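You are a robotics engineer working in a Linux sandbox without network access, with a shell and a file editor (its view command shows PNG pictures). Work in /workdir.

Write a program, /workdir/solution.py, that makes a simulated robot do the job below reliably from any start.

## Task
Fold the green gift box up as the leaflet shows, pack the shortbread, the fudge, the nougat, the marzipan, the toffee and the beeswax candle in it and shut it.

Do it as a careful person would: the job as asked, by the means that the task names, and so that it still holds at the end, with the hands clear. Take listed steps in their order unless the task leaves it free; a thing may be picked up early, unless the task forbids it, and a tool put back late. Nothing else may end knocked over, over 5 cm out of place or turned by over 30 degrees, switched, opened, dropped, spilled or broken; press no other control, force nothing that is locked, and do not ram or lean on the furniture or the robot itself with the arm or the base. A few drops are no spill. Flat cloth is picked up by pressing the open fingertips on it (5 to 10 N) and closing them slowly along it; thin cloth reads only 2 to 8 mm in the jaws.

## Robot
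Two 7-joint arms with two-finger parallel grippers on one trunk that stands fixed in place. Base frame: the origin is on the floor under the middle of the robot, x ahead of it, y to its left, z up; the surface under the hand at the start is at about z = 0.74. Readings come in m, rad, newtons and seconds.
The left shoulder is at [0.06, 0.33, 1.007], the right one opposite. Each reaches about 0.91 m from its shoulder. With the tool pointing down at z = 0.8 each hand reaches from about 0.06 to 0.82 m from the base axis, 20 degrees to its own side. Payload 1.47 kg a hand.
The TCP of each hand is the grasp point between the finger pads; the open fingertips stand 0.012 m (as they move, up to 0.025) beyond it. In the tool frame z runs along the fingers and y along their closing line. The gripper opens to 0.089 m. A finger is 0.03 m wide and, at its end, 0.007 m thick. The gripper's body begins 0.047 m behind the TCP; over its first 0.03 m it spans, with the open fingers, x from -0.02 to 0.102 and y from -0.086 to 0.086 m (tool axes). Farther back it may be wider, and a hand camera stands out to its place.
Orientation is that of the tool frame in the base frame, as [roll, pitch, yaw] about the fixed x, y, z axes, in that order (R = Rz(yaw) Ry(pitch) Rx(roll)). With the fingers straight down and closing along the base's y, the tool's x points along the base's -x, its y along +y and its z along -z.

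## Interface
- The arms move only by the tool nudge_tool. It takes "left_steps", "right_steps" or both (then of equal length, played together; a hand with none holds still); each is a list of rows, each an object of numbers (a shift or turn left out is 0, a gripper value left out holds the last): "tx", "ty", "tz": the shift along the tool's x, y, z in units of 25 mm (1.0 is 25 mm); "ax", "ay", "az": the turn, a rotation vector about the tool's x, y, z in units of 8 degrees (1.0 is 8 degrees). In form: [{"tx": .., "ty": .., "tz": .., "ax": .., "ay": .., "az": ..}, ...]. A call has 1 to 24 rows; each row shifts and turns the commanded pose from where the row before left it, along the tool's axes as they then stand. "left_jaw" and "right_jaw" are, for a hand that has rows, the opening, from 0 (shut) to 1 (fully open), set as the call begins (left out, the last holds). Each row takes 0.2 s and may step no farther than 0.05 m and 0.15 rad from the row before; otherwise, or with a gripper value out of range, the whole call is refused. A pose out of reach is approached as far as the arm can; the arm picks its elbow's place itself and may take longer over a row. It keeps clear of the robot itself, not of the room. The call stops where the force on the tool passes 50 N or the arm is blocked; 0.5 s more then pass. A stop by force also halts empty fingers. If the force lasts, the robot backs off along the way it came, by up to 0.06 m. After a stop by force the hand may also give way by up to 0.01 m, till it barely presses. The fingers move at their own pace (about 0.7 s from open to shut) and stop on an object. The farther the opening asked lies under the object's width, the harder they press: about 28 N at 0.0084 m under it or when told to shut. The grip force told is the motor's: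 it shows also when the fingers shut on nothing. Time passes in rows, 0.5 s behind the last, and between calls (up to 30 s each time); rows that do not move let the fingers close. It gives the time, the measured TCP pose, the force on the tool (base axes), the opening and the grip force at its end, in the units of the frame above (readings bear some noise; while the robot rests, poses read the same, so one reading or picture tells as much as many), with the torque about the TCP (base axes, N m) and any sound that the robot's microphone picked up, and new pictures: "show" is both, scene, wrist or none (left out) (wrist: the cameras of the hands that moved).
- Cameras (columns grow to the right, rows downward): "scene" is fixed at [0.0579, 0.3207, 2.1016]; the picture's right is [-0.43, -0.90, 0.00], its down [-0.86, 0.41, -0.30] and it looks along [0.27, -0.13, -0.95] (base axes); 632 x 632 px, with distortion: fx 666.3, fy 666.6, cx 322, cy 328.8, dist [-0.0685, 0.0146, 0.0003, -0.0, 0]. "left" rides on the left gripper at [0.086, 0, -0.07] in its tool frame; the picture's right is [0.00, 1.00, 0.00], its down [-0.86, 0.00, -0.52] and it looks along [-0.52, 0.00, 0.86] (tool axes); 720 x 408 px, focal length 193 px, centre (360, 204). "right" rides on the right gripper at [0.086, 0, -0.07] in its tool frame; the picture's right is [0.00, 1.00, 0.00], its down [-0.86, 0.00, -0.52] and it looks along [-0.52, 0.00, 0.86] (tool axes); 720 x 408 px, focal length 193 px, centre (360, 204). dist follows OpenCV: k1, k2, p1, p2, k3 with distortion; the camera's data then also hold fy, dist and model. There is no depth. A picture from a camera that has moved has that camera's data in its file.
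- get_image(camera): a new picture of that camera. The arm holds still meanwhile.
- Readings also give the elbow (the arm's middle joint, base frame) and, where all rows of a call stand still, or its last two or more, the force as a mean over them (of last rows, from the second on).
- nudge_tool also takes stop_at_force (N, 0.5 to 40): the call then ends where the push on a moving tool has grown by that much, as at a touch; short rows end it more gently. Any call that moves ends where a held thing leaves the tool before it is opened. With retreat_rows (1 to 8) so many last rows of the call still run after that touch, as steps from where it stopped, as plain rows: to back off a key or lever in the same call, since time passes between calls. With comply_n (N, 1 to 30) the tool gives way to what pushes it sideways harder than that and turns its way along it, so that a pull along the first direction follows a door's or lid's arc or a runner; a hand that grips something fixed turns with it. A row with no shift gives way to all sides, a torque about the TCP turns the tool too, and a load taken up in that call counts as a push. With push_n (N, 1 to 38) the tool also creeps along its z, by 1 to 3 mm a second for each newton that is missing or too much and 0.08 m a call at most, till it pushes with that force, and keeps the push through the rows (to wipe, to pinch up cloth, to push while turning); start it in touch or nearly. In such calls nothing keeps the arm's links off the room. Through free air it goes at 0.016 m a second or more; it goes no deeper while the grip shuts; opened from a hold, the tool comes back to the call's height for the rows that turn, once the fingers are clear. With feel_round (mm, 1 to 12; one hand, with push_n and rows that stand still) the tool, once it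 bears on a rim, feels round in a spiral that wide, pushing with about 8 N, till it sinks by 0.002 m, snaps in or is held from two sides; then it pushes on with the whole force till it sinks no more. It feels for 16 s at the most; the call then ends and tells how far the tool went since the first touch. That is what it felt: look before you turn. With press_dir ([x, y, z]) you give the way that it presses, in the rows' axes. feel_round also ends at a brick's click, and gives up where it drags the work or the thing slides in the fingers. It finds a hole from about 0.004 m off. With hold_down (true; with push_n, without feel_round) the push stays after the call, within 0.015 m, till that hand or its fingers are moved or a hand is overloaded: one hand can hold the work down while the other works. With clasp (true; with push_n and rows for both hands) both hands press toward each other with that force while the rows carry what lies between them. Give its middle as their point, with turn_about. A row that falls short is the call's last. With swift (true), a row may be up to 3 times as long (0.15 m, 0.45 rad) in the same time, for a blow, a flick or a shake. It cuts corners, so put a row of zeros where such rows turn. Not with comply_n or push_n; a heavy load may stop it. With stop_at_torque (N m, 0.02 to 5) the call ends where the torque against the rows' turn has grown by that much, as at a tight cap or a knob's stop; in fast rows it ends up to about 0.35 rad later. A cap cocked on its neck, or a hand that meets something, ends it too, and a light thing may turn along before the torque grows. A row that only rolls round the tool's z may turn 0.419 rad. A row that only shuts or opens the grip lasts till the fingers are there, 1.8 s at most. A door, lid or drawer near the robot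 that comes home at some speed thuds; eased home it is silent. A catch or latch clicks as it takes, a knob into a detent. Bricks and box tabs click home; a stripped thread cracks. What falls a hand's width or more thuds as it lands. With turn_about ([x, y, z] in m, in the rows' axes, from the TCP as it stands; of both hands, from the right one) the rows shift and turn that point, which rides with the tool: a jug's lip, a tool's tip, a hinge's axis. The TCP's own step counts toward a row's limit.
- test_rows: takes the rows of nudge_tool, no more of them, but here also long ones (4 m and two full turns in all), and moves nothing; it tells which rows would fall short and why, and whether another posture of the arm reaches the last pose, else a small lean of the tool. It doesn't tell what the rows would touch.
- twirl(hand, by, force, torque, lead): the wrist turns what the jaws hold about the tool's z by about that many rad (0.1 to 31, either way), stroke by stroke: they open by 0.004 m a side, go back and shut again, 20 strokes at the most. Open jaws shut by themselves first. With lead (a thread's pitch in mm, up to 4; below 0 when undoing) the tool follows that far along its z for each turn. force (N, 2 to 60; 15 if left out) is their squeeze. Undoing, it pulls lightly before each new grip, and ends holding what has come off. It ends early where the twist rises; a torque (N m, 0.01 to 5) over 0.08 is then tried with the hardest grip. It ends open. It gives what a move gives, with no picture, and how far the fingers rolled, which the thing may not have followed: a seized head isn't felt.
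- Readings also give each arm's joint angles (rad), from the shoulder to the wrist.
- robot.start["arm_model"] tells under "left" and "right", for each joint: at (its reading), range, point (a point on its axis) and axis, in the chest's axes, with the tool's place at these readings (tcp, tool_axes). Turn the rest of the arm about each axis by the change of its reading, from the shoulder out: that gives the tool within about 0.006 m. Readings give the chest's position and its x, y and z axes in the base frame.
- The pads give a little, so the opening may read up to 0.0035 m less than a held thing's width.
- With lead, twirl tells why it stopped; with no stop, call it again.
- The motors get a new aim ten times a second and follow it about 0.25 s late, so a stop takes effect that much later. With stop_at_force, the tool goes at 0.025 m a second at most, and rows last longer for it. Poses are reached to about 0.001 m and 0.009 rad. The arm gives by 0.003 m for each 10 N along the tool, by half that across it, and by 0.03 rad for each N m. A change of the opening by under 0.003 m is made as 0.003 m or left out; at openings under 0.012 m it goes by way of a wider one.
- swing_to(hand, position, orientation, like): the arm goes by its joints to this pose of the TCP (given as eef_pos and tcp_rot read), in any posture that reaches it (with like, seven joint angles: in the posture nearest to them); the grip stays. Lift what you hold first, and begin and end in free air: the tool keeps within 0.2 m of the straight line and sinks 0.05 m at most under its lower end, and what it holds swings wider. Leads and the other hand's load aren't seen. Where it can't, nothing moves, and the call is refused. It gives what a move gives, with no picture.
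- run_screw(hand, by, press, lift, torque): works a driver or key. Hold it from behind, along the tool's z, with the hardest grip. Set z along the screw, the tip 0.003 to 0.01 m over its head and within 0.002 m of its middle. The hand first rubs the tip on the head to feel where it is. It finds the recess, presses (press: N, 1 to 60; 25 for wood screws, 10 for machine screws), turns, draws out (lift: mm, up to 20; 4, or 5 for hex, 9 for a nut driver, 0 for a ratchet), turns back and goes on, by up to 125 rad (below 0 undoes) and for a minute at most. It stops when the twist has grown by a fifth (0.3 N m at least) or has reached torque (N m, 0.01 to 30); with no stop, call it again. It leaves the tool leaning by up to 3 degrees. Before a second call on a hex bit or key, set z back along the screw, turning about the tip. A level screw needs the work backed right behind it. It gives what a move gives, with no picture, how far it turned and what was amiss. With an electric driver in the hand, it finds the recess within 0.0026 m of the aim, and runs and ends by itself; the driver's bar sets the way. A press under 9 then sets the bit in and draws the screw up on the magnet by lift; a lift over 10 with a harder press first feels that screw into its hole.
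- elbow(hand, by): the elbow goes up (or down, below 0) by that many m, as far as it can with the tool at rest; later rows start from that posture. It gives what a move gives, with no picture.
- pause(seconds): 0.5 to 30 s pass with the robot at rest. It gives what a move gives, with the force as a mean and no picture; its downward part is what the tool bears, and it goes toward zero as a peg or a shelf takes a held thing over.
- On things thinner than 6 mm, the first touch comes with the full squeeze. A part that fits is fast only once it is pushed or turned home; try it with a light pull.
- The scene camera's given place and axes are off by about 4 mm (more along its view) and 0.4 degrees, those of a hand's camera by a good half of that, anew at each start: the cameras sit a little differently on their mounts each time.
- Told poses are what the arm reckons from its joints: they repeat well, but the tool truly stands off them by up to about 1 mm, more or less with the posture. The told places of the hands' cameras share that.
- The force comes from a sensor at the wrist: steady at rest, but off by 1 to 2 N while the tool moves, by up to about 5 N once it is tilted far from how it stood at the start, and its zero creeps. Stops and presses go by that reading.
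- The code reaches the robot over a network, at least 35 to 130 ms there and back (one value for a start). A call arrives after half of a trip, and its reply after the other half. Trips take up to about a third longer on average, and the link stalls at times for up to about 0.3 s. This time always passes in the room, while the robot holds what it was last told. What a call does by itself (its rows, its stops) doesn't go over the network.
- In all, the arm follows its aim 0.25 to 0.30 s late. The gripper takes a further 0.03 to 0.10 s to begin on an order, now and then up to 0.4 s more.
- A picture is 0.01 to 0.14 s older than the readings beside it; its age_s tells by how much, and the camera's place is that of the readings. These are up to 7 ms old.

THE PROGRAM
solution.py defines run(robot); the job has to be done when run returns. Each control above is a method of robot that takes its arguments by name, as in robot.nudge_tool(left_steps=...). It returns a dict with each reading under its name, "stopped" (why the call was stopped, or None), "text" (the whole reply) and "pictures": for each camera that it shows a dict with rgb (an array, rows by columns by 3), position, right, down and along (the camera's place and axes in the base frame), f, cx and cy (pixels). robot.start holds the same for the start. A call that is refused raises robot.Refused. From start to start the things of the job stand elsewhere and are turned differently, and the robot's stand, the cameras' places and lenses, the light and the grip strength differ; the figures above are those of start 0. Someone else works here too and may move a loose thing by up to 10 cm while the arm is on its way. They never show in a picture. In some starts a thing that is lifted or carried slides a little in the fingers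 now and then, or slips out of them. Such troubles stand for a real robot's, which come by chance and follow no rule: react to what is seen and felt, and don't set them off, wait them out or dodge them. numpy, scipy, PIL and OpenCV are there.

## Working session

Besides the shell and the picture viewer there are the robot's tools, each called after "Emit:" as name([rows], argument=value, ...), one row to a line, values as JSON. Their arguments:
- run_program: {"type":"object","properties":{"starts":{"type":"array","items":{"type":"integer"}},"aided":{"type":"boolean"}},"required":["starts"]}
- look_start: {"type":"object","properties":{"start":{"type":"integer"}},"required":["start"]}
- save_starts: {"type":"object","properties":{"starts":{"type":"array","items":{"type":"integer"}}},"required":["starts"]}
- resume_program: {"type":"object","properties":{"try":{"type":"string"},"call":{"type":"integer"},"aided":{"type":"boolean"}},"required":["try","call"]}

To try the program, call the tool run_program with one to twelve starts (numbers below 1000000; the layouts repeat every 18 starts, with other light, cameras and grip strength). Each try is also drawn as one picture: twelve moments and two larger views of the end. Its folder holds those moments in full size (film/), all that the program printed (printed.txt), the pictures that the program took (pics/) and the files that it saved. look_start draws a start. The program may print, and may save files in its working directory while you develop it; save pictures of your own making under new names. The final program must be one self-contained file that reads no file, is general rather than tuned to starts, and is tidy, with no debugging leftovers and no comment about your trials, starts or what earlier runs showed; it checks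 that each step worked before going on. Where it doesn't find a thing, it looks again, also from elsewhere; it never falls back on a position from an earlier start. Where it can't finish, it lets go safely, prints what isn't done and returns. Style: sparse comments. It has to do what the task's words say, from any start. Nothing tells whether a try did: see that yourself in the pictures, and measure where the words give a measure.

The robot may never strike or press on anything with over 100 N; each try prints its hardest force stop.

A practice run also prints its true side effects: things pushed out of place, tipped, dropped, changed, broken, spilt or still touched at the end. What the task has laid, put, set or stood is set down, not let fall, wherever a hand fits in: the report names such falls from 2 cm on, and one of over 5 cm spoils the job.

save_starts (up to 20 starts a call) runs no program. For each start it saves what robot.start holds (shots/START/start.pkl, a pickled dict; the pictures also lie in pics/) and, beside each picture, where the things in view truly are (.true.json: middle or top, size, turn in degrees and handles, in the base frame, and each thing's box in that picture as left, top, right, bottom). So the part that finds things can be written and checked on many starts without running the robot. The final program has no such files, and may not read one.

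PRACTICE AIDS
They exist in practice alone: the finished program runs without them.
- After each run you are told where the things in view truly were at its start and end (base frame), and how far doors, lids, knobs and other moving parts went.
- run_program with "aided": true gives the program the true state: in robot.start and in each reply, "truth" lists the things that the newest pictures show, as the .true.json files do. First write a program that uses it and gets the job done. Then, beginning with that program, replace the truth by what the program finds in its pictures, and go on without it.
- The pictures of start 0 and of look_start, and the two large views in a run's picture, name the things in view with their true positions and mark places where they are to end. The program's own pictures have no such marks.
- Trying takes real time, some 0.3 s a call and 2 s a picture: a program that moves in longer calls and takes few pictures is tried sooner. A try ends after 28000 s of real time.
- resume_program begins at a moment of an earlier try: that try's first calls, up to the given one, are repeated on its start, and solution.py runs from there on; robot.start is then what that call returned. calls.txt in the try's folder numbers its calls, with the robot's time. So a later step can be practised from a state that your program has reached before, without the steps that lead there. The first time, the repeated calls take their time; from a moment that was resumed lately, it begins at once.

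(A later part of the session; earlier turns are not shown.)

```bash
cd /workdir && cat src/e_job.py
```

```text
# A point of the crease, the azimuth in which the flap lies from it, its length, and how far it is folded over.
# The tuck is creased only lightly: its spring is what keeps the lid shut.
FLAPS = {'near side': (V(-HALF_U, -0.005, 0), 180, 0.049, 169), 'far side': (V(HALF_U, 0.005, 0), 0, 0.049, 169),
         'near wing': (V(-0.0925, 0.205, 0), 180, 0.04, 169), 'far wing': (V(0.0925, 0.205, 0), 0, 0.04, 169),
         'inner wall': (V(0, -0.128, 0), 270, 0.05, 140), 'tuck': (V(0, 0.269, 0), 90, 0.041, 100)}
SLOTS = {'shortbread': (-0.052, 0.028), 'fudge': (0.002, 0.033), 'nougat': (0.052, 0.027),
         'marzipan': (0.003, -0.03), 'toffee': (-0.0505, -0.032), 'beeswax candle': (0.0535, -0.032)}
FRONT, BACK = V(0, -HALF_V, CARD / 2), V(0, HALF_V, CARD / 2)
GAPE = 0.055


def flap_turn(out, cam, skew, tilt):
    return rot(az(out), skew) @ ori(cam, tilt, out)


def pad(M, out, w=GAPE):
    """The lower corner of the pad that lies towards azimuth out."""
    return V(lowest(M)[0], np.sign(M[:, 1] @ az(out)) * w / 2, tip_ext(w))


class Job(Bench):
    def expect(self, angles):
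        for name, angle in angles.items():
            for full in self.box.names:
                if full.endswith(name):
                    self.box[full] = angle

    def until(self, what, step, *args, can_wait=False):
        """Repeat a step till it reports that it has worked."""
        note('STEP', what, args[:1])  # DEV
        mishap, self.spoilt = None, []
        for attempt in range(8):
            try:
                self.doing = what
                if mishap:
                    self.back_off()
                    self.see(*self.creases)
                    if attempt in (2, 5):
                        self.moored.clear()
                if self.sprung():
                    self.box.locked = False
                    self.until('locking the front wall again', self.roll)
                self.doing, mishap = what, None
                self.moor()
                if step(*args):
                    return
            except Stopped as why:
                mishap = why
                self.spoilt.append(self.chosen)
            note('RETRY', str(mishap)[:40])  # DEV
        if not can_wait:
            raise Failed(mishap or 'repeating it does not help')
        self.back_off()

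    def check(self, angles):
        """Look at the creases in work, which should now stand at about these angles."""
        self.expect(angles)
        self.see(*self.creases)

    def make_room(self, h, edge, out, M):
        """Come down over a flap and push aside what lies so close to its edge that a finger would land on it."""
        path = [self.P(edge + d * az(out) + 0.006 * UP, M, pad(M, out)) for d in (-0.011, 0.012)]
        finger = self.centre + self.axes @ (edge + 0.013 * az(out))
        if any(thing.beside(finger) < 0.025 for thing in self.things.values()):
            self.g.move({h: landing(path[0])}, step=0.025)
            self.g.move({h: path[1:]}, step=0.003)
            self.rep(h, 'room', pad(M, out))  # DEV

    def lift_edge(self, h, hinge, out, length, M, rest, force=15):
        """Bear on a flap's cut edge with one pad and take it up along its arc. Returns where its crease was felt."""
        g, o, tip = self.g, az(out), pad(M, out)
        inward = lambda a: (M.T @ -radial(out, a)).tolist()

        def arc(goal, rows):
            d = self.at(h, touch) - hinge
            now = np.degrees(np.arctan2(d[2], o @ d))
            load = lambda a: self.axes @ (radial(out, a) * force - radial(out, a + 90) * 4 * np.clip((a - rest) / 15, 0, 1))
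            path = [g.loaded(h, self.P(hinge + length * radial(out, a), M, touch), load(a), touch)[0] for a in np.linspace(now, goal, rows + 1)]
            g.move({h: [g.shifted(h, x - path[0]) for x in path[1:]]}, push_n=force, press_dir=inward((now + goal) / 2 - 5))
            self.rep(h, f'a{goal}', touch)  # DEV

        # The fingertip has to brush the table, but not to catch on it where the flap ends at the table's edge.
        for dip in (0.0009, 0.002, -0.0005, 0.003, -0.0013):
            touch = tip - V(0, 0, length * np.sin(D(rest)))
            g.move({h: landing(self.P(hinge + o * (length + 0.004) + 0.005 * UP, M, tip))}, step=0.025)
            g.tare(h)
            p = hinge + o * (length * np.cos(D(rest)) + 0.004) - (dip + np.clip(self.at(h, tip)[2] - 0.0053, -0.004, 0.001)) * UP
            g.move({h: [self.P(p, M, tip), self.P(p - 0.007 * o, M, tip)]}, step=0.003)
            self.rep(h, 'in', touch)  # DEV
            g.move({h: [g.shifted(h, 0.0003 * k * UP) for k in range(1, 4)]}, push_n=force + 1, press_dir=inward(rest))
            self.rep(h, 'in', touch)  # DEV
            if self.force(h) @ o > 0.4 * force:
                hinge = hinge + o * np.clip(o @ (self.at(h, touch) - hinge) - length + 0.002, -0.003, 0.003) * (rest == 0)
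                arc(42, 5)
            bears = self.force(h) @ radial(out, 42) > 0.4 * force and self.at(h, touch)[2] > 0.015
            if bears:
                arc(72, 3)
            p, high = self.at(h, tip), length + 0.012
            g.move({h: [self.P(x, M, tip) for x in (p, V(*p[:2], high) + 0.01 * o, hinge + o * (length + 0.004) + high * UP)]}, step=0.015)
            if bears:
                break
            rest = max(rest, 3)
        return hinge

    def over(self, hinge, out, length, cam, skew, tilt, a):
        """The back of the shut fingers against a flap that stands at angle a."""
        M = flap_turn(out, cam, skew, np.interp(a, (40, 120), (3, tilt)))
        back = V(lowest(M)[0], -np.sign(M[:, 1] @ az(out)) * 0.007, TIP[2])
        return self.P(hinge + CARD / 2 * (UP + radial(out, a - 90)) + 0.675 * length * radial(out, a), M, back)

    def squash(self, hinge, out, length, cam, skew, tilt):
        M = flap_turn(out, cam, skew, min(tilt, 14))
        return [self.P(hinge + CARD / 2 * UP + r * length * radial(out, a) + n * radial(out, a - 90), M, lowest(M))
                for a, r, n in ((135, 0.65, 0.003), (150, 0.78, 0.0015), (160, 0.82, 0.0015), (169, 0.82, 0.0015))]

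    def flap(self, name, spots, least):
        """Fold a flap up and well over, as it springs back."""
        g, (hinge, out, length, most) = self.g, FLAPS[name]
        if self.box['back wall'] > 20:
            self.level('back wall')
        far, self.creases = 135 if most > 150 else most, [name] + [name[:-4] + ear for ear in ('front ear', 'back ear') if 'side' in name]
        edge, ways = hinge + az(out) * length, []
        for skew, tilt, h, cam in product((0, 12, -12, 24, -24), (25, 13), [OTHER[h] for h in spots], (out + 90, out - 90)):
            M, how = flap_turn(out, cam, skew, 7), (hinge, out, length, cam, skew, tilt)
            keys = [self.P(p, M, pad(M, out)) for p in (edge + 0.06 * UP, edge + 0.004 * az(out), hinge + length * radial(out, 85))]
            keys += [self.over(*how, a) for a in (90, far)] + self.squash(*how)[-1:] * (most > 150)
            ways.append(Way(h, GAPE, keys, how[3:], (abs(skew) + 25 - tilt) / 60 + 0.02 * ((az(cam)[1] > 0.5) == (h == R))))
        way = self.arrange(ways, self.stances(spots), 31)
        h, (cam, skew, tilt) = way.hand, way.detail
        if self.box[name] < 25:
            self.make_room(h, edge, out, flap_turn(out, cam, skew, 7))
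            hinge = self.lift_edge(h, hinge, out, length, flap_turn(out, cam, skew, 7), max(0, self.box[name] - 3))
        M, p, how = flap_turn(out, cam, skew, 3), hinge + az(out) * (length + 0.008), (hinge, out, length, cam, skew, tilt)
        beside = self.P(p + 0.01 * UP, M, V(lowest(M)[0], 0, TIP[2]))
        g.move({h: [self.P(p + (length + 0.011) * UP, M)] * 2 + landing(beside)}, jaw={h: 0}, step=0.02)
        g.move({h: [self.over(*how, a) for a in np.linspace(27, far, 8)]}, step=0.012)
        self.rep(h, 'over')  # DEV
        if most > 150:
            g.move({h: self.squash(*how)}, step=0.005)
            self.rep(h, 'squash', snap=True)  # DEV
        g.wait(2 if most > 150 else 0.5)
        back = [self.over(*how, a) for a in np.linspace(far - 20, 62, 5)]
        g.move({h: back + [raised(back[-1], 0.045)] * 2}, step=0.015)
        self.check({name: 66, 'wall top': 6} if name == 'inner wall' else dict(zip(self.creases, (0.53 * most, -37, -37))))
        return self.box[name] > least

    def ear_pose(self, su, sv, M, a):
        e = V(-su * np.sin(D(a)), sv * np.cos(D(a)), 0)
        n = V(-su * np.cos(D(a)), -sv * np.sin(D(a)), 0)
        stand = CARD / 2 + 0.015 * abs(M[:, 0] @ n) + 0.007 * abs(M[:, 1] @ n) + max(0, -0.022 * M[:, 2] @ n)
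        slant = np.interp(a, (-58, -35), (0.004, 0))
        z = np.interp(a, (40, 100), (0.007, 0.019)) + (M @ (TIP - lowest(M)))[2]
        return self.P(V(su * HALF_U, sv * 0.0733, z) + 0.04 * e - (stand + slant) * n, M)

    def ear(self, su, sv):
        """Sweep an ear round; low down, so that the side does not give way instead."""
        end, out = 'far' if su > 0 else 'near', 90 - 90 * su
        # A back ear that springs back much beyond square digs into the back wall as that rises.
        most = 174 if sv > 0 else 163
        name = f"{end} {'back' if sv > 0 else 'front'} ear"
        self.creases = name, end + ' side'
        ways = []
        for (h, own), to in product(((L, 90), (R, 270)), [out + su * sv * t for t in (0, 35, 70, -30)]):
            for cam, lean in [(own + t, 10) for t in (0, 45, -45, 90, -90)] + [(to + t, 20) for t in (180, 0, 150, 210)]:
                M = ori(cam, lean, to)
                keys = [self.ear_pose(su, sv, M, a) for a in (-58, -20, 20, 60, 110, most)]
                cost = lean / 200 + 0.05 * (1 - az(cam) @ az(own)) + 0.1 * (1 - az(to) @ az(out + su * sv * 15))
                ways.append(Way(h, 0, [raised(keys[0], 0.06)] + keys + [raised(keys[3], 0.065)], M, cost))
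        way = self.arrange(ways, self.stances({L: [(0, 0.05), (0.045, 0.02), (0.04, 0.15)], R: [(0, -0.05), (-0.035, -0.02), (-0.06, -0.115)]}))
        g, h, at = self.g, way.hand, lambda a: self.ear_pose(su, sv, way.detail, a)
        note('ear', su, sv, np.round(split(way.detail)[1]), np.round(np.degrees(split(way.detail)[0])))  # DEV
        g.move({h: landing(at(-58))}, step=0.025)
        g.move({h: [at(a) for a in np.linspace(-38, most, 11)] + [at(most)] * 2}, step=0.018)
        self.rep(h, 'ear')  # DEV
        g.move({h: [at(a) for a in (140, 115, 90, 72)] + [raised(at(72), 0.06)] * 2}, step=0.02)
        self.check({name: 82, end + ' side': self.box[end + ' side'] - 5})
        return self.box[name] > 68

    def front_wall(self):
        """Take the front wall by its creased inner wall and stand it up."""
        g, box, self.creases = self.g, self.box, ('front wall', 'inner wall')
        first = min(box['front wall'], 60)
        slope = np.clip(first + box['wall top'] + box['inner wall'], 75, 100)

        def grasp(cam, skew, a, r=0.025):
            b = np.interp(a, (first, 91), (slope, 90))
            return self.P(FRONT + 0.0515 * radial(270, a) + r * radial(270, b), flap_turn(270, cam, skew, 90 - b))

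        ways = [Way(R, 0.045, [grasp(cam, skew, first, 0.07), grasp(cam, skew, first), grasp(cam, skew, 91)], (cam, skew), abs(skew) / 60)
                for skew in (0, -10, -20, 10) for cam in (0, 180)]
        cam, skew = self.arrange(ways, self.stances({L: [(0, 0.05)]})).detail
        g.move({R: [grasp(cam, skew, first)]}, step=0.02)
        g.grip(R, 0)
        self.rep(R, f'pinch {g.width(R)}')  # DEV
        g.move({R: [grasp(cam, skew, a) for a in np.linspace(first, 91, 8)[1:]]}, step=0.008)
        self.rep(R, 'raised')  # DEV
        g.wait(2)
        M = flap_turn(270, cam, skew, 0)
        g.move({R: [g.cmd[R], self.P(V(0, -0.095, 0.08), M), self.P(V(0, -0.105, 0.115), M)]}, jaw={R: 0.05}, step=0.012)
        self.check({'front wall': 46, 'wall top': 6, 'inner wall': 30})
        return box['front wall'] > 30

    def roll(self):
        """One finger rolls the inner wall over the front ears and down; the other keeps the front wall upright."""
        if any(map(self.packed, THINGS)):
            raise Failed('the packed things are in the way')
        if self.box['base'] > 8:
            self.level('base')
        g, box, w, self.creases = self.g, self.box, 0.043, ('front wall', 'inner wall')
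        approach = (-0.145, 0.115, 20), (-0.14, 0.072, 30), (-0.118, 0.072, 35), (-0.092, 0.078, 38), (-0.062, 0.076, 40)
        if sum(box[name] for name in SPRUNG) > 132:
            approach = (-0.12, 0.115, 20), (-0.1, 0.06, 38), (-0.08, 0.058, 40), (-0.066, 0.059, 40), (-0.054, 0.063, 40)

        def path(cam, skew):
            turns = [(V(0, v, z), flap_turn(270, cam, skew, tilt)) for v, z, tilt in approach + (
                (-0.0425, 0.065, 34), (-0.0405, 0.052, 25), (-0.046, 0.038, 11), (-0.053, 0.0305, 0))]
            return [self.P(p, M, pad(M, 90, w) * (0, 1, 1)) for p, M in turns]

        ways = [Way(R, w, path(cam, skew), (cam, skew), abs(skew) / 60) for skew in (0, -10, -20, 10) for cam in (0, 180)]
        cam, skew = self.arrange(ways, self.stances({L: [(0, 0.05)]})).detail
        M, way = flap_turn(270, cam, skew, 0), path(cam, skew)
        g.move({R: way[:2]})
        g.move({R: way[2:5]}, step=0.008)
        # The crease yields slowly; till it has, the fingertip gives way instead.
        for ease in [[]] + [way[7:3:-1]] * 3:
            g.move({R: ease + way[5:6]}, step=0.008)
            g.move({R: way[6:]}, step=0.002)
            self.rep(R, 'roll', pad(M, 90, w) * (0, 1, 1), snap=True)  # DEV
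            if self.at(R, pad(M, 90, w) * (0, 1, 1))[2] < 0.0365:
                break
        for v, z, jaw in ((-0.069, 0.026, 0.03), (-0.0705, 0.022, 0.021), (-0.0725, 0.02, 0.013), (-0.0734, 0.02, 0)):
            self.straddle(V(0, v, z), M, jaw)
        latched = g.width(R) < 0.022 and self.latch(M, ori(cam, 12, 180))
        g.grip(R, 0.04)
        g.move({R: [g.shifted(R, 0.085 * UP)] * 2})
        self.check(LOCKED if latched else dict(zip(LOCKED, (51, 8, 61, 82, 85))))
        box.locked = bool(box['front wall'] > 80 and box['wall top'] + box['inner wall'] > 150)
        if box.locked:
            self.expect(LOCKED)
        return box.locked

    def straddle(self, p, M, jaw):
        self.g.move({R: [self.P(p, M, V(0, 0, tip_ext(jaw)))] * 3}, jaw={R: jaw}, step=0.01)
        self.rep(R, f"w {jaw} {self.g.width(R)} {self.g.last['right_finger_force']}", snap=jaw == 0)  # DEV
        return self.g.last['text'].count('click')

    def latch(self, upright, M):
        """The right hand squeezes the double wall at its foot again and again while the left bears on its top, till the tabs click."""
        g = self.g
        self.straddle(V(0, -0.069, 0.022), upright, 0.02)
        for v, jaw in ((-0.069, 0.02), (-0.0725, 0), (-0.0725, 0.0125)):
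            self.straddle(V(-0.05, v, 0.011), M, jaw)
        self.let_go()
        self.expect({'front wall': 90, 'wall top': 55, 'inner wall': 121, 'front ear': 90, 'side': 88})
        views = self.pictures()
< truncated lines 258-320 >
...0, 8, 16) for cam in (0, -45, 45)]
        tipped, bend = self.box[half], self.box['base'] + self.box['back wall']
        M = self.go([Way(h, 0, [at(M, tipped, 0.03), at(M, tipped * (not tray))], M, cost) for M, cost in turns]).detail
        self.confirm()
        g.move({h: [at(M, a, 0.005) for a in np.linspace(tipped, 0, 5)]}, step=0.012)
        g.move({h: [at(M, 0), g.loaded(h, at(M, 0, -0.001), force * UP, TIP)]}, step=0.004)
        self.rep(h, 'ridge', snap=True)  # DEV
        g.move({h: [at(M, 0)] + [at(M, 0, 0.06)] * 2})
        self.check({'base': bend * (not tray), 'back wall': bend * tray})
        return self.box[half] < 8 and self.box['front wall'] > 80

    def grasps(self, name, views, bumps):
        """Ways to take a thing from where it lies to its slot. Where no view shows the table through it, space may be taken up."""
        g, thing, slot, ways = self.g, self.things[name], self.slot(name), []
        solid = np.vstack([self.box.outline()] + [t.outline() for other, t in self.things.items() if other != name])
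        solid = np.vstack([solid - dz * UP for dz in (0, 0.02, 0.04)])
        solid = solid[solid[:, 2] > TABLE + 0.006]
        around = thing.middle + np.mgrid[-0.12:0.121:0.008, -0.12:0.121:0.008, 0.012:0.11:0.012].reshape(3, 1, -1).T
        unseen = around[~np.any([view.clear(around) for view in views], 0) & (thing.beside(around) > 0.008)]
        for turn, shift in product(range(0, 360, 30 if thing.round else 90), V(0, 1, -1) * (0.005 if thing.round else 0.01)):
            lengthwise, cam = turn % 180 == 90 and not thing.round, thing.yaw + turn
            size = thing.size[0 if lengthwise else 1]
            for lean, to in ((0, 0), (12, cam), (12, cam + 180), (20, cam + 180), (10, cam + 90), (10, cam - 90)):
                def over(target, way):
                    M = ori(way, lean, to + way - cam)
                    p = target.middle + shift * az(way) - M @ V(0, 0, tip_ext(size))
                    return V(*p[:2], target.middle[2] + 0.0025 - M[2] @ lowest(M, size)), M

                pick = over(thing, cam)
                gap = beside_gripper(pick, size, solid).min()
                w = size + np.clip(gap, 0.007, 0.018)
                cost = (0.1 * lengthwise + 12 * abs(shift) + lean / 100 + abs(pick[1][2, 1]) + (max(0, 0.012 - gap) / 0.011) ** 2
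                        + 0.12 * np.sqrt((beside_gripper(pick, w, unseen) < 0.003).sum()) + sum(0.8 * (pick[1][:, 1] @ y) ** 6 for y in bumps))
                for end in slot.yaw + V(180, 0) + 90 * lengthwise:
                    place = over(slot, end)
                    tight = 60 * max(0, 0.004 - beside_gripper(place, size, solid).min())
                    ways += [Way(h, w, [raised(pick, 0.065), pick], (size, place), cost + tight + extra - 0.04 * az(own) @ (az(cam) + az(end)))
                             for h, own, extra in ((R, 270, 0.08), (L, 90, 0.33))]
        rated = []
        for way in sorted(ways, key=lambda w: w.cost):
            if len(rated) == 40:
                break
            score = g.glance(way.hand, way.keys, way.jaw)[0] > 0.1 and g.glance(way.hand, [raised(way.detail[1], 0.062), way.detail[1]], way.jaw)[0]
            if score > 0.15:
                twist = np.ptp([g.arm[way.hand].solve(pose, g.joints(way.hand))[6] for pose in (way.keys[0], raised(way.detail[1], 0.062))])
                rated.append(way._replace(cost=way.cost + 1 - score + 0.04 * twist))
        return rated

    def slot(self, name):
        return self.things[name]._replace(middle=self.centre + self.axes @ V(*SLOTS[name], CARD), yaw=self.box.state[2] + 90)

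    def spot(self, name, views, expected, gap, span=0.025):
        """Look closely at a thing; tells whether it lies as expected."""
        thing = self.eyes.find(name, views, expected.middle, span, expected.size)
        self.spotted(name, views, thing)  # DEV
        if thing.score > 0.42:
            self.things[name] = thing
        return thing.score > 0.42 and thing.near(expected, gap)

    def seek(self, name):
        """Look down on where a thing was last, and if need be all over the table and on each faint sighting. Returns the views."""
        places, views = [self.centre + V(x, y, 0) for x, y in ((0, -0.25), (0, 0), (0.08, -0.4), (-0.1, -0.3))], []
        lead = self.things.get(name)
        while lead or places:
            place = lead.middle if lead else places.pop(0)
            for shift in (V(0, -0.03, 0), V(0.11, 0.05, 0)):
                self.look_down(R, place + shift, 0.19, -75)
                views += self.pictures([R])
            self.things.pop(name, None)
            faint = self.find_things([other for other in THINGS if not self.packed(other)], views[-2:])[name]
            if lead and name not in self.things:
                self.spot(name, views[-2:], lead, 0, 0.055)
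            if name in self.things:
                return views
            lead = faint if faint.score > 0.42 and not lead else None
        raise Stopped(f'the {name} is not found')

    def pack(self, name, bumps, earlier=None):
        g, self.creases = self.g, ['back wall']
        views = earlier or self.seek(name)
        there = self.things[name].near(self.slot(name), 0.012)
        if there and (name != self.fallen or len(bumps) > 1):
            return True
        self.take_stock()
        planned, box, ways = self.things[name], self.box.state[:3].copy(), self.grasps(name, views, bumps)
        if self.packed(name) and not there and all(way.cost > 1.6 for way in ways):
            return self.drag(name) and name != self.fallen
        way = self.go(ways)
        h, (size, place), (p, M) = way.hand, way.detail, way.keys[1]
        for height, step in ((0.028, 0.02), (0, 0.005)):
            if not self.packed(name) and not self.spot(name, self.pictures([h]), planned, 0.012):
                return self.things[name].size != planned.size and not earlier and self.pack(name, bumps, views)
            thing = self.things[name]
            turn = rot(UP, (thing.yaw - planned.yaw + 90) % 180 - 90)
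            pose = V(*thing.middle[:2], TABLE + CARD * self.packed(name) + height) + turn @ (p - planned.middle), turn @ M
            if g.move({h: [pose] * 2}, step=step, stop_at_force=8):
                bumps.append(M[:, 1])
                # A thing that is hemmed in is taken with the very tips of the fingers, which are thinner.
                if len(bumps) < 3 or g.pose(h)[0][2] > p[2] + 0.01:
                    return False
        for w in np.arange(size - 0.005, 0.01, -0.005)[:4]:
            g.grip(h, w)
            self.rep(h, f"grip {size} {g.width(h)} {g.last[h + '_finger_force']}")  # DEV
            if self.holds(h, 7):
                break
        else:
            raise Stopped('the fingers shut on nothing')
        g.carrying, self.fallen, size = h, name, g.width(h)
        del self.things[name]
        try:
            carried = (not g.move({h: [g.shifted(h, 0.065 * UP)]}, step=0.02) and self.holds(h)
                       and self.bring(h, self.entry(place)) and self.holds(h) and self.set_down(h, place, box))
        except Stopped:
            self.things[name] = thing
            self.bring(h, [raised(pose, 0.065)])
            self.chosen = way
            raise
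        g.carrying, self.fallen = None, None if carried else name
        g.grip(h, size + 0.009)
        p, M = g.cmd[h]
        g.move({h: [(V(*p[:2], TABLE + 0.11), M)] * 2}, step=0.02)
        self.things[name] = thing._replace(middle=V(*p[:2], TABLE))
        return carried and self.spot(name, self.pictures([h]), self.slot(name), 0.012)

    def drag(self, name):
        """Where the fingers have no room beside a thing in the tray, slide it to its slot with their tips on its top."""
        g, thing, slot = self.g, self.things[name], self.slot(name)
        turn = 0 if thing.round else (slot.yaw - thing.yaw + 90) % 180 - 90
        on = lambda t, cam, gap=0: (V(*t.middle[:2], TABLE + CARD + t.size[2] + TIP[2] + gap), ori(cam))
        way = self.go([Way(R, 0, [on(thing, cam, 0.06), on(thing, cam), on(slot, cam + turn), on(slot, cam + turn, 0.065)], None, 0.05 * az(cam)[1])
                       for cam in thing.yaw + V(0, 90, 180, 270)])
        if g.move({R: [raised(way.keys[1], 0.003)]}, step=0.01, stop_at_force=4):
            raise Stopped(f'the {name} does not lie flat')
        g.move({R: [g.loaded(R, pose, 5 * UP, TIP) for pose in way.keys[1:3]]}, step=0.004)
        g.move({R: way.keys[2:3] * 2 + way.keys[3:] * 2}, step=0.02)
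        return self.spot(name, self.pictures([R]), slot, 0.012)

    def entry(self, place):
        """The way in over the front wall. It sinks as soon as it can, so that a thing that slips has not far to fall."""
        (p, M), v = place, self.local(place[0] + place[1] @ TIP)[1]
        stages = [(-0.12, 0.062)] + [(min(v, -0.015), 0.062)] * 2 + [(v, 0.028)]
        return [(p + self.axes @ V(0, to - v, z), M) for to, z in stages]

    def set_down(self, h, place, box):
        g, moved = self.g, self.see()
        turn = rot(UP, self.box.state[2] - box[2])
        place = self.centre + turn @ (place[0] - V(*box[:2], TABLE)), turn @ place[1]
        if (moved and not self.bring(h, self.entry(place))) or g.move({h: self.entry(place)}, step=0.03):
            return False
        # An early touch may be that of a finger on a wall.
        high, inward = 0.028, self.axes @ V(0, -0.005 * np.sign(self.at(h)[1]), 0)
        for p in (place[0], place[0] + inward):
            g.move({h: [(p + z * UP, place[1]) for z in (high, 0.008, 0.004, 0.002, 0)]}, step=0.004, stop_at_force=5)
            self.rep(h, f"set {g.width(h)} {g.last[h + '_finger_force']}")  # DEV
            high = g.pose(h)[0][2] - p[2]
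            if high < 0.01:
                break
        return self.holds(h)

    def shut(self):
        """The left hand swings the lid over and cradles it while the right leads the tuck in behind the front wall."""
        g, w, self.creases = self.g, 0.085, ('back wall', 'lid', 'tuck')
        if self.closed():
            return True
        now = self.box['back wall'], min(self.box['lid'], 55)

        def behind(N, wall, lid, along, gap=0):
            p = BACK + 0.0483 * radial(90, wall) + along * radial(90, wall + lid) + (CARD / 2 + gap) * radial(90, wall + lid - 90)
            return self.P(p, N, V(0, -np.sign(N[1, 1]) * (w / 2 + 0.005), tip_ext(w)))

        def cradle(N, z, v=0.079):
            return self.P(V(0, v, z), N, V(0, np.sign(N[1, 1]) * w / 2, tip_ext(w)))

        def swing(N):
            stages = ((45, 1, 0.13, 0.012), (60, 4, 0.125, 0.004), (75, 8, 0.12), (90, 12, 0.11), (90, 25, 0.1), (90, 42, 0.09), (90, 55, 0.085))
            approach = [(*now, np.interp(sum(now), (60, 145), (along, 0.085)), gap) for along, gap in ((0.19, 0.05), (0.13, 0.03), (0.13, 0.025))]
            return [behind(N, *a) for a in approach + [s for s in stages if sum(s[:2]) > sum(now)]]

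        ways = [Way(L, w, [raised(swing(N)[0], 0.05)] + swing(N) + [cradle(N, 0.024)], N, 0) for N in (ori(0, 30, 90), ori(180, 30, 90))]
        N = self.arrange(ways, {R: [((0, -0.0974, 0.04), ori(270, 30, 270))]}, 11).detail
        g.move({L: swing(N)[:2]}, step=0.02)
        g.move({L: swing(N)[2:]}, step=0.012)
        self.rep(L, 'pushed', snap=True)  # DEV
        g.move({L: [cradle(N, 0.052, 0.083), cradle(N, 0.041)]}, step=0.005)
        self.rep(L, 'cradle', snap=True)  # DEV
        at = lambda v, z: self.P(V(0, v, z), ori(270, 8, 270), V(-0.015, 0, TIP[2]))
        (p, M), self.held = g.pose(R), None
        g.move({R: [(p + self.axes @ d, M) for d in (V(0, 0, 0), V(0, -0.004, 0.002), V(0, -0.025, 0.005))] + [at(-0.105, 0.085)]}, step=0.008)
        self.rep(R, 'outside', snap=True)  # DEV
        g.move({R: [at(-0.092, 0.083), at(-0.083, 0.068), at(-0.075, 0.06), at(-0.0625, 0.056)]}, step=0.005)
        self.rep(R, 'tucked', snap=True)  # DEV
        g.move({L: [cradle(N, 0.024)]}, step=0.004)
        self.rep(L, 'down', snap=True)  # DEV
        g.move({R: [at(-0.085, 0.056), at(-0.085, 0.095), at(-0.045, 0.095), at(-0.045, 0.075)]}, step=0.01)
        self.expect({'back wall': 88, 'lid': 91, 'tuck': 87, 'back ear': 90})
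        g.move({R: [at(-0.045, 0.05)]}, step=0.002)
        self.rep(R, 'home', snap=True)  # DEV
        g.move({L: [g.shifted(L, self.axes @ V(0, 0.02, 0.07))]}, step=0.015)
        g.move({R: [g.shifted(R, self.axes @ V(0, -0.04, 0.07))]}, step=0.015)
        g.wait(3)
        self.see(*self.creases)
        return self.closed()

    def closed(self):
        return self.box['back wall'] + self.box['lid'] > 176

    def fold(self):
        base = {L: [(0.045, 0.02), (0, 0.05)], R: [(-0.035, -0.02), (0, -0.05)]}
        lid = {L: [(0, 0.2), (0.03, 0.2), (0.04, 0.24)], R: [(0, 0.17), (-0.03, 0.17), (0.03, 0.17)]}
        for h, spot in ((L, (0, 0.2, CARD)), (R, (-0.06, -0.11, CARD))):
            self.until('feeling for the card', self.gauge, h, spot)
        self.until('folding the near side', self.flap, 'near side', base, 78)
        self.until('folding the far side', self.flap, 'far side', base, 78)
        for su, sv in ((1, 1), (-1, 1), (-1, -1), (1, -1)):
            self.until('folding an ear', self.ear, su, sv)
        self.until('creasing the inner wall', self.flap, 'inner wall', {L: [(0, 0.05)]}, 45)
        self.until('raising the front wall', self.front_wall)
        self.until('locking the front wall', self.roll)
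        self.until('seating the front wall', self.level, 'base')
        self.until('creasing the back wall', self.back_wall)
        for name, least in (('far wing', 84), ('near wing', 84), ('tuck', 30)):
            self.until(f'folding the {name}', self.flap, name, lid, least)
        self.until('setting the tray down', self.level, 'base')

    def fill(self):
        """A thing that cannot be taken may come free once its neighbours are packed."""
        missing = list(THINGS)
        for _ in range(3):
            for name in missing:
                self.until(f'packing the {name}', self.pack, name, [], can_wait=len(missing) > 1)
            self.look_down(R, self.centre + self.axes @ V(0, 0.06, 0), 0.17)
            views = self.pictures([R])
            missing = [name for name in THINGS if not self.spot(name, views, self.slot(name), 0.018)]
            if not missing:
                return
        raise Failed('not seen in the box: ' + ', '.join(missing))

    def withdraw(self, *hands):
        self.let_go()
        for h in hands:
            self.bring(h, [self.g.park(h)])


def run(robot):
    job = Job(robot)
    try:
        job.survey()
        job.fold()
        job.fill()
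        job.until('shutting the lid', job.shut)
        job.withdraw(L, R)
        note('DONE')  # DEV
    except (Failed, robot.Refused) as why:
        note('FAILED', why)  # DEV
        print(f'Not done: {job.doing} and all that follows ({why}).')
        with suppress(Failed, robot.Refused):
            job.back_off()
```

```bash
cd /workdir && grep -n "" runs/085_start318/log.txt | awk '/raising the front wall/{f=1} f{print} /back wall/{if(f) exit}' | cut -c1-260 | head -150
```

```text
96:STEP raising the front wall ()
97:arrange right score 1.00 cost 0.00 0.00 moves 1 hold (0, 0.05, 0.003) 90.0 [-25.   0.   0.]
98:#144 see () t=217.5 agree=[159.  49.] d=[ 0.6  1.1 -0.1] wt=5 iw=66 ns=78 nfe=83 nbe=85 fs=76 ffe=81 fbe=89
99:#144 hold t=217.5 l p=[-2.3 48.8  2.6] F=[-1.   3.6 31.2]  
100:#145 hold t=219.2 l p=[-2.2 48.7  2.6] F=[-1.8  3.7 23.9]  
101:#147 pinch 0.0027 t=222.0 r p=[  -0.5 -137.7   24.9] F=[-0.7 -4.6 -0.3]  
102:#148 raised t=225.4 r p=[ -0.8 -78.5  78.4] F=[-1.2 -2.7  2.3]  
103:#152 see ('front wall', 'inner wall') t=230.3 agree=[150.  44.] d=[-0.8 -0.9 -0.3] fw=26 wt=5 iw=66 ns=79 nfe=82 nbe=88 fs=76 ffe=83 fbe=88
104:RETRY None
105:arrange right score 1.00 cost 0.00 0.00 moves 1 hold (0, 0.05, 0.003) 90.0 [-25.   0.   0.]
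106:#155 see () t=235.1 agree=[123.  47.] d=[ 0.3 -0.5  0.4] fw=26 wt=5 iw=66 ns=79 nfe=90 nbe=88 fs=76 ffe=82 fbe=90
107:#155 hold t=235.1 l p=[-1.3 49.9  2.6] F=[-1.9  3.6 23.8]  
108:#157 pinch 0.0032 t=239.0 r p=[  -0.6 -117.3   48.1] F=[ 1.9  3.5 -0.1]  
109:#158 raised t=241.2 r p=[ -0.7 -76.8  76.6] F=[-0.1 -4.2 -4.6]  
110:#162 see ('front wall', 'inner wall') t=246.6 agree=[162.  62.] d=[-0.3 -0.9 -0.3] fw=48 wt=4 iw=28 ns=79 nfe=83 nbe=87 fs=76 ffe=82 fbe=88
111:STEP locking the front wall ()
112:arrange right score 1.00 cost 0.00 0.00 moves 1 hold (0, 0.05, 0.003) 90.0 [-25.   0.   0.]
113:#165 see () t=251.6 agree=[224.  67.] d=[ 1.1 -0.   0.2] fw=47 wt=5 iw=30 ns=79 nfe=82 nbe=86 fs=77 ffe=81 fbe=90
114:#165 hold t=251.6 l p=[-2.8 49.5  2.6] F=[-1.1  1.  23.1]  
115:#169 roll t=260.9 r p=[ -0.4 -41.4  46.5] F=[-4.   5.9 18. ]  
116:#171 roll t=266.9 r p=[ -0.7 -44.   41.3] F=[-3.2  4.7 12.1]  
117:#173 roll t=272.9 r p=[ -0.7 -45.4  37.6] F=[-0.9  5.9  7. ]  
118:#175 roll t=278.8 r p=[ -0.9 -47.   34.5] F=[-0.1  6.   3.1]  
119:#176 w 0.03 0.0308 2.0 t=280.0 r p=[ -0.4 -64.3  32.5] F=[-2.   2.6  8.1]  
120:#177 w 0.021 0.0252 14.8 t=281.7 r p=[ -0.2 -66.3  30.9] F=[-4.   0.5 11.5]  
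121:#178 w 0.013 0.0204 22.5 t=282.9 r p=[  0.1 -68.5  29.6] F=[-5.2  0.2 13.1]  
122:#179 w 0 0.0168 16.1 t=284.1 r p=[  0.1 -70.   27.6] F=[-2.8 -0.2 10.7]  
123:#180 w 0.02 0.0212 3.7 t=285.3 r p=[ -0.7 -67.8  22.7] F=[0.8 1.6 0.3]  
124:   stopped: stopped in row 5 (right hand): the held thing left the tool; the commanded pose is now the measured one
125:#183 w 0.02 0.0212 5.1 t=289.7 r p=[-44.  -68.1  19.2] F=[ 5.7 -0.2  4. ]  
126:#184 w 0 0.0104 18.8 t=291.4 r p=[-44.3 -73.9  17.4] F=[ 3.9 -2.4  4.3]  
127:#185 w 0.0125 0.0136 3.0 t=293.6 r p=[-47.1 -72.1  16.4] F=[3.  0.4 2.4]  
128:#188 see () t=295.0 agree=[146.  19.] d=[-3.3 -0.9 -0.2] fw=90 wt=57 iw=121 ns=89 nfe=90 nbe=88 fs=88 ffe=90 fbe=88
129:arrange left score 1.00 cost 0.00 0 moves 1 10.0
130:#191 press 0.003 t=302.7 l p=[ 81.5 -70.4  53.3] F=[-4.1  1.9 11.7]  
131:#192 press 0.008 t=303.7 l p=[ 82.  -70.1  52.8] F=[-5.6  1.1 17.9]  
132:#193 press 0.012 t=304.6 l p=[ 82.1 -69.5  51.7] F=[-6.8  1.3 21.5]  
133:#194 press 0.015 t=305.6 l p=[ 82.2 -69.6  51.2] F=[-8.8  0.9 27.4]  
134:#195 press 0.018 t=306.6 l p=[ 82.5 -69.6  51.2] F=[-10.    1.6  30.8]  
135:#196 press 0.021 t=307.6 l p=[ 82.7 -69.6  51.1] F=[-11.8   1.5  35.9]  
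136:#197 w 0.016 0.0156 0.0 t=308.9 r p=[-50.2 -72.   13. ] F=[0.3 1.2 0.4]  
137:#198 w 0 0.0092 28.5 t=310.1 r p=[-49.6 -73.3  12.5] F=[1.7 0.  0.3]  
138:#198 L t=310.1 l p=[ 84.3 -69.   50.6] F=[-8.8  1.  34.3]  
139:   | heard: click, click
140:#199 w 0.016 0.0159 0.1 t=311.3 r p=[-50.3 -71.6  13.2] F=[0.1 0.9 0.4]  
141:   | stops so far: 1, the hardest at 73 N
142:   stopped: stopped in row 3 (left hand): the force on the tool passed its limit at 73 N (the readings are from after the stop); the commanded pose is now the mea
143:#202 w 0 0.0096 28.2 t=315.1 r p=[-48.8 -73.4  13.1] F=[-1.6 -2.6  4.1]  
144:#202 L t=315.1 l p=[ 85.1 -61.9  38.9] F=[-0.   4.9 15.6]  
145:#203 w 0.016 0.0164 0.2 t=316.3 r p=[-50.4 -70.7  11.8] F=[-0.2  0.5  0.6]  
146:#204 w 0 0.0096 28.5 t=317.5 r p=[-50.3 -73.1  11.8] F=[-3.1 -2.4  3.3]  
147:#204 L t=317.5 l p=[ 85.3 -62.4  38.9] F=[ 0.8  4.5 15.4]  
148:#205 w 0.016 0.0164 0.0 t=318.9 r p=[-50.3 -72.1  11.8] F=[-0.   0.8  0.7]  
149:#210 see ('front wall', 'inner wall') t=323.0 agree=[264.  21.] d=[ 3.  -3.5 -2.2] fw=90 wt=88 iw=92 ns=91 nfe=90 nbe=88 fs=88 ffe=90 fbe=90
150:STEP seating the front wall ('base',)
151:berth [0.476 0.16  4.201] [ 0.    -0.105  0.   ]
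152:arrange right score 0.99 cost 0.00 0 moves 2 0.0
153:#214 see () t=330.4 agree=[264.  27.] d=[ 1.  -0.5  0.2] fw=90 wt=88 iw=92 ns=90 nfe=90 nbe=88 fs=90 ffe=90 fbe=87
154:#216 pinch t=333.4 r p=[  0.2 -73.   27.8] F=[-0.1  0.   1.3]  
155:#221 see () t=338.9 agree=[233.  24.] d=[ 0.  -0.3  0.3] fw=90 wt=88 iw=92 ns=90 nfe=90 nbe=88 fs=90 ffe=90 fbe=87
156:straighten left [-0.16 -0.39 -0.4   2.44 -0.17  1.06  0.78]
157:arrange left score 1.00 cost 0.00 0 moves 1 65.0
158:arrange right score 1.00 cost 0.00 0 moves 1 -90.0
159:#226 see () t=345.9 agree=[217.  15.] d=[-1.5 -0.  -0.3] fw=90 wt=88 iw=92 ns=90 nfe=90 nbe=88 fs=90 ffe=90 fbe=87
160:#228 ridge t=350.7 r p=[ -0.3 -71.8  50.3] F=[ 1.4  0.8 33.1]  
161:#231 see ('base', 'back wall') t=352.1 agree=[241.  26.] d=[-1.4 -1.3 -0.2] base=0 fw=90 wt=88 iw=92 bw=0 ns=90 nfe=90 nbe=88 fs=90 ffe=90 fbe=87
```

```bash
cd /workdir && sed -n 250,325p src/e_job.py; grep -n "^19[0-9]\|^20[0-9]" runs/085_start318/calls.txt | cut -c1-300
```

```text
        """The right hand squeezes the double wall at its foot again and again while the left bears on its top, till the tabs click."""
        g = self.g
        self.straddle(V(0, -0.069, 0.022), upright, 0.02)
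        for v, jaw in ((-0.069, 0.02), (-0.0725, 0), (-0.0725, 0.0125)):
            self.straddle(V(-0.05, v, 0.011), M, jaw)
        self.let_go()
        self.expect({'front wall': 90, 'wall top': 55, 'inner wall': 121, 'front ear': 90, 'side': 88})
        views = self.pictures()
        state = self.eyes.track(self.box.state, views, ())
        self.seen((), views, state)  # DEV
        self.box.state = state
        poses = [self.P(V(0.08, -0.0715, 0.05), N, lowest(N))
                 for N in (ori(to + cam, lean, to) for to, lean, cam in product((10, 30, 55, 80), (25, 33), (0, 60, -60, 90, -90)))]
        pose = self.go([Way(L, 0, [raised(p, 0.03), p], p, 0.01 * i) for i, p in enumerate(poses)], R).detail
        g.move({L: landing(raised(pose, 0.008))})
        g.tare(L)
        clicks = 0
        for down, inward in ((0.003, 0.001), (0.008, 0.003), (0.012, 0.005), (0.015, 0.006), (0.018, 0.007), (0.021, 0.008)):
            g.move({L: [(pose[0] + self.axes @ V(0, inward, -down), pose[1])]}, step=0.003)
            self.rep(L, f'press {down}', lowest(pose[1]))  # DEV
            clicks += g.last['text'].count('click')
            if g.wrench(L)[2] > 31:
                break
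        for _ in range(6):
            done = clicks > 1
            clicks += self.straddle(V(-0.05, -0.0715, 0.011), M, 0.016) + self.straddle(V(-0.05, -0.073, 0.011), M, 0)
            self.rep(L, 'L', lowest(pose[1]))  # DEV
            if done:
                break
        self.straddle(V(-0.05, -0.0725, 0.011), M, 0.016)
        borne = g.wrench(L)[2] > 15
        g.move({L: [pose, raised(pose, 0.05)]})
        return clicks > 0 or borne

    def back_wall(self):
        """Crease the back wall by tipping the tray up over it; the tray stays tipped and the lid flat."""
        for su, name in ((-1, 'near back ear'), (1, 'far back ear')):
            if self.box[name] < 76:
                self.until('folding an ear again', self.ear, su, 1)
        if self.box['back wall'] > 20:
            self.level('back wall')
        g, box, corner, self.creases = self.g, self.box, V(-0.015, 0, TIP[2]), ('base', 'back wall')
        first = box['base'] + box['back wall']
        first *= first > 8

        def at(M, a, gap=0):
            heel = max(0, -0.03 * M[:, 0] @ radial(270, a))
            return self.P(BACK + (0.1551 + heel + gap) * radial(270, a) + 0.033 * radial(270, a + 90), M, corner)

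        turns = [(ori(270, lean, 270), cost) for lean, cost in ((20, 0), (12, 0.2), (28, 0.2))]
        ways = [Way(R, 0, [raised(at(M, 0, 0.008), 0.05)] + [at(M, a) for a in (0, 30, 60, 93)], M, cost) for M, cost in turns]
        stances = [((0, 0.112, CARD), ori(90 + cam, 33, 90 + off)) for cam, off in ((0, 0), (0, 20), (0, -20), (30, 0), (-30, 0))]
        M = self.arrange(ways, {L: stances}, 28).detail
        bear = lambda a: g.loaded(R, at(M, a), self.axes @ radial(270, a) * 9, corner)
        g.move({R: [at(M, first, 0.008), at(M, first, 0.002)]}, step=0.02)
        g.move({R: [bear(first)]}, step=0.003)
        self.rep(R, 'bear', corner)  # DEV
        g.move({R: [bear(a) for a in np.linspace(first, 91, 20)]})
        self.rep(R, 'tipped', corner, snap=True)  # DEV
        g.wait(2)
        g.move({R: [at(M, a, -0.001) for a in (80, 65, 50)] + [at(M, 45, 0.02)] + [raised(at(M, 45, 0.02), 0.04)] * 2}, step=0.02)
        self.check({'base': 38, 'back wall': 0})
        return box['base'] > 25

    def level(self, half):
        """Press the lid or the tray on to the table, so that the other rises. The tray is pressed on its double wall, which seats that."""
        g, self.creases, tray = self.g, ('base', 'back wall'), half == 'base'
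        h, out, far, high, force = (R, 270, 0.1503, 0.0494, 36 if self.box.locked else 5) if tray else (L, 90, 0.125, 0.0015, 5)
        self.withdraw(OTHER[h])
        at = lambda M, a, gap=0: self.P(BACK + far * radial(out, a) + (high + gap) * radial(out, a + 90), M)
        turns = [(ori(out + cam, lean, out), lean / 30 + abs(cam) / 900) for lean in (0, 8, 16) for cam in (0, -45, 45)]
        tipped, bend = self.box[half], self.box['base'] + self.box['back wall']
        M = self.go([Way(h, 0, [at(M, tipped, 0.03), at(M, tipped * (not tray))], M, cost) for M, cost in turns]).detail
        self.confirm()
        g.move({h: [at(M, a, 0.005) for a in np.linspace(tipped, 0, 5)]}, step=0.012)
        g.move({h: [at(M, 0), g.loaded(h, at(M, 0, -0.001), force * UP, TIP)]}, step=0.004)
190:190 301.3 s nudge_tool
191:191 302.7 s nudge_tool
192:192 303.7 s nudge_tool
193:193 304.6 s nudge_tool
194:194 305.6 s nudge_tool
195:195 306.6 s nudge_tool
196:196 307.6 s nudge_tool
197:197 308.9 s nudge_tool
198:198 310.1 s nudge_tool
199:199 311.3 s nudge_tool
200:200 312.9 s nudge_tool
201:201 314.1 s nudge_tool
202:202 315.1 s nudge_tool
203:203 316.3 s nudge_tool
204:204 317.5 s nudge_tool
205:205 318.9 s nudge_tool
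206:206 320.2 s nudge_tool
207:207 321.6 s nudge_tool
208:208 323.0 s nudge_tool
209:209 323.0 s get_image
```

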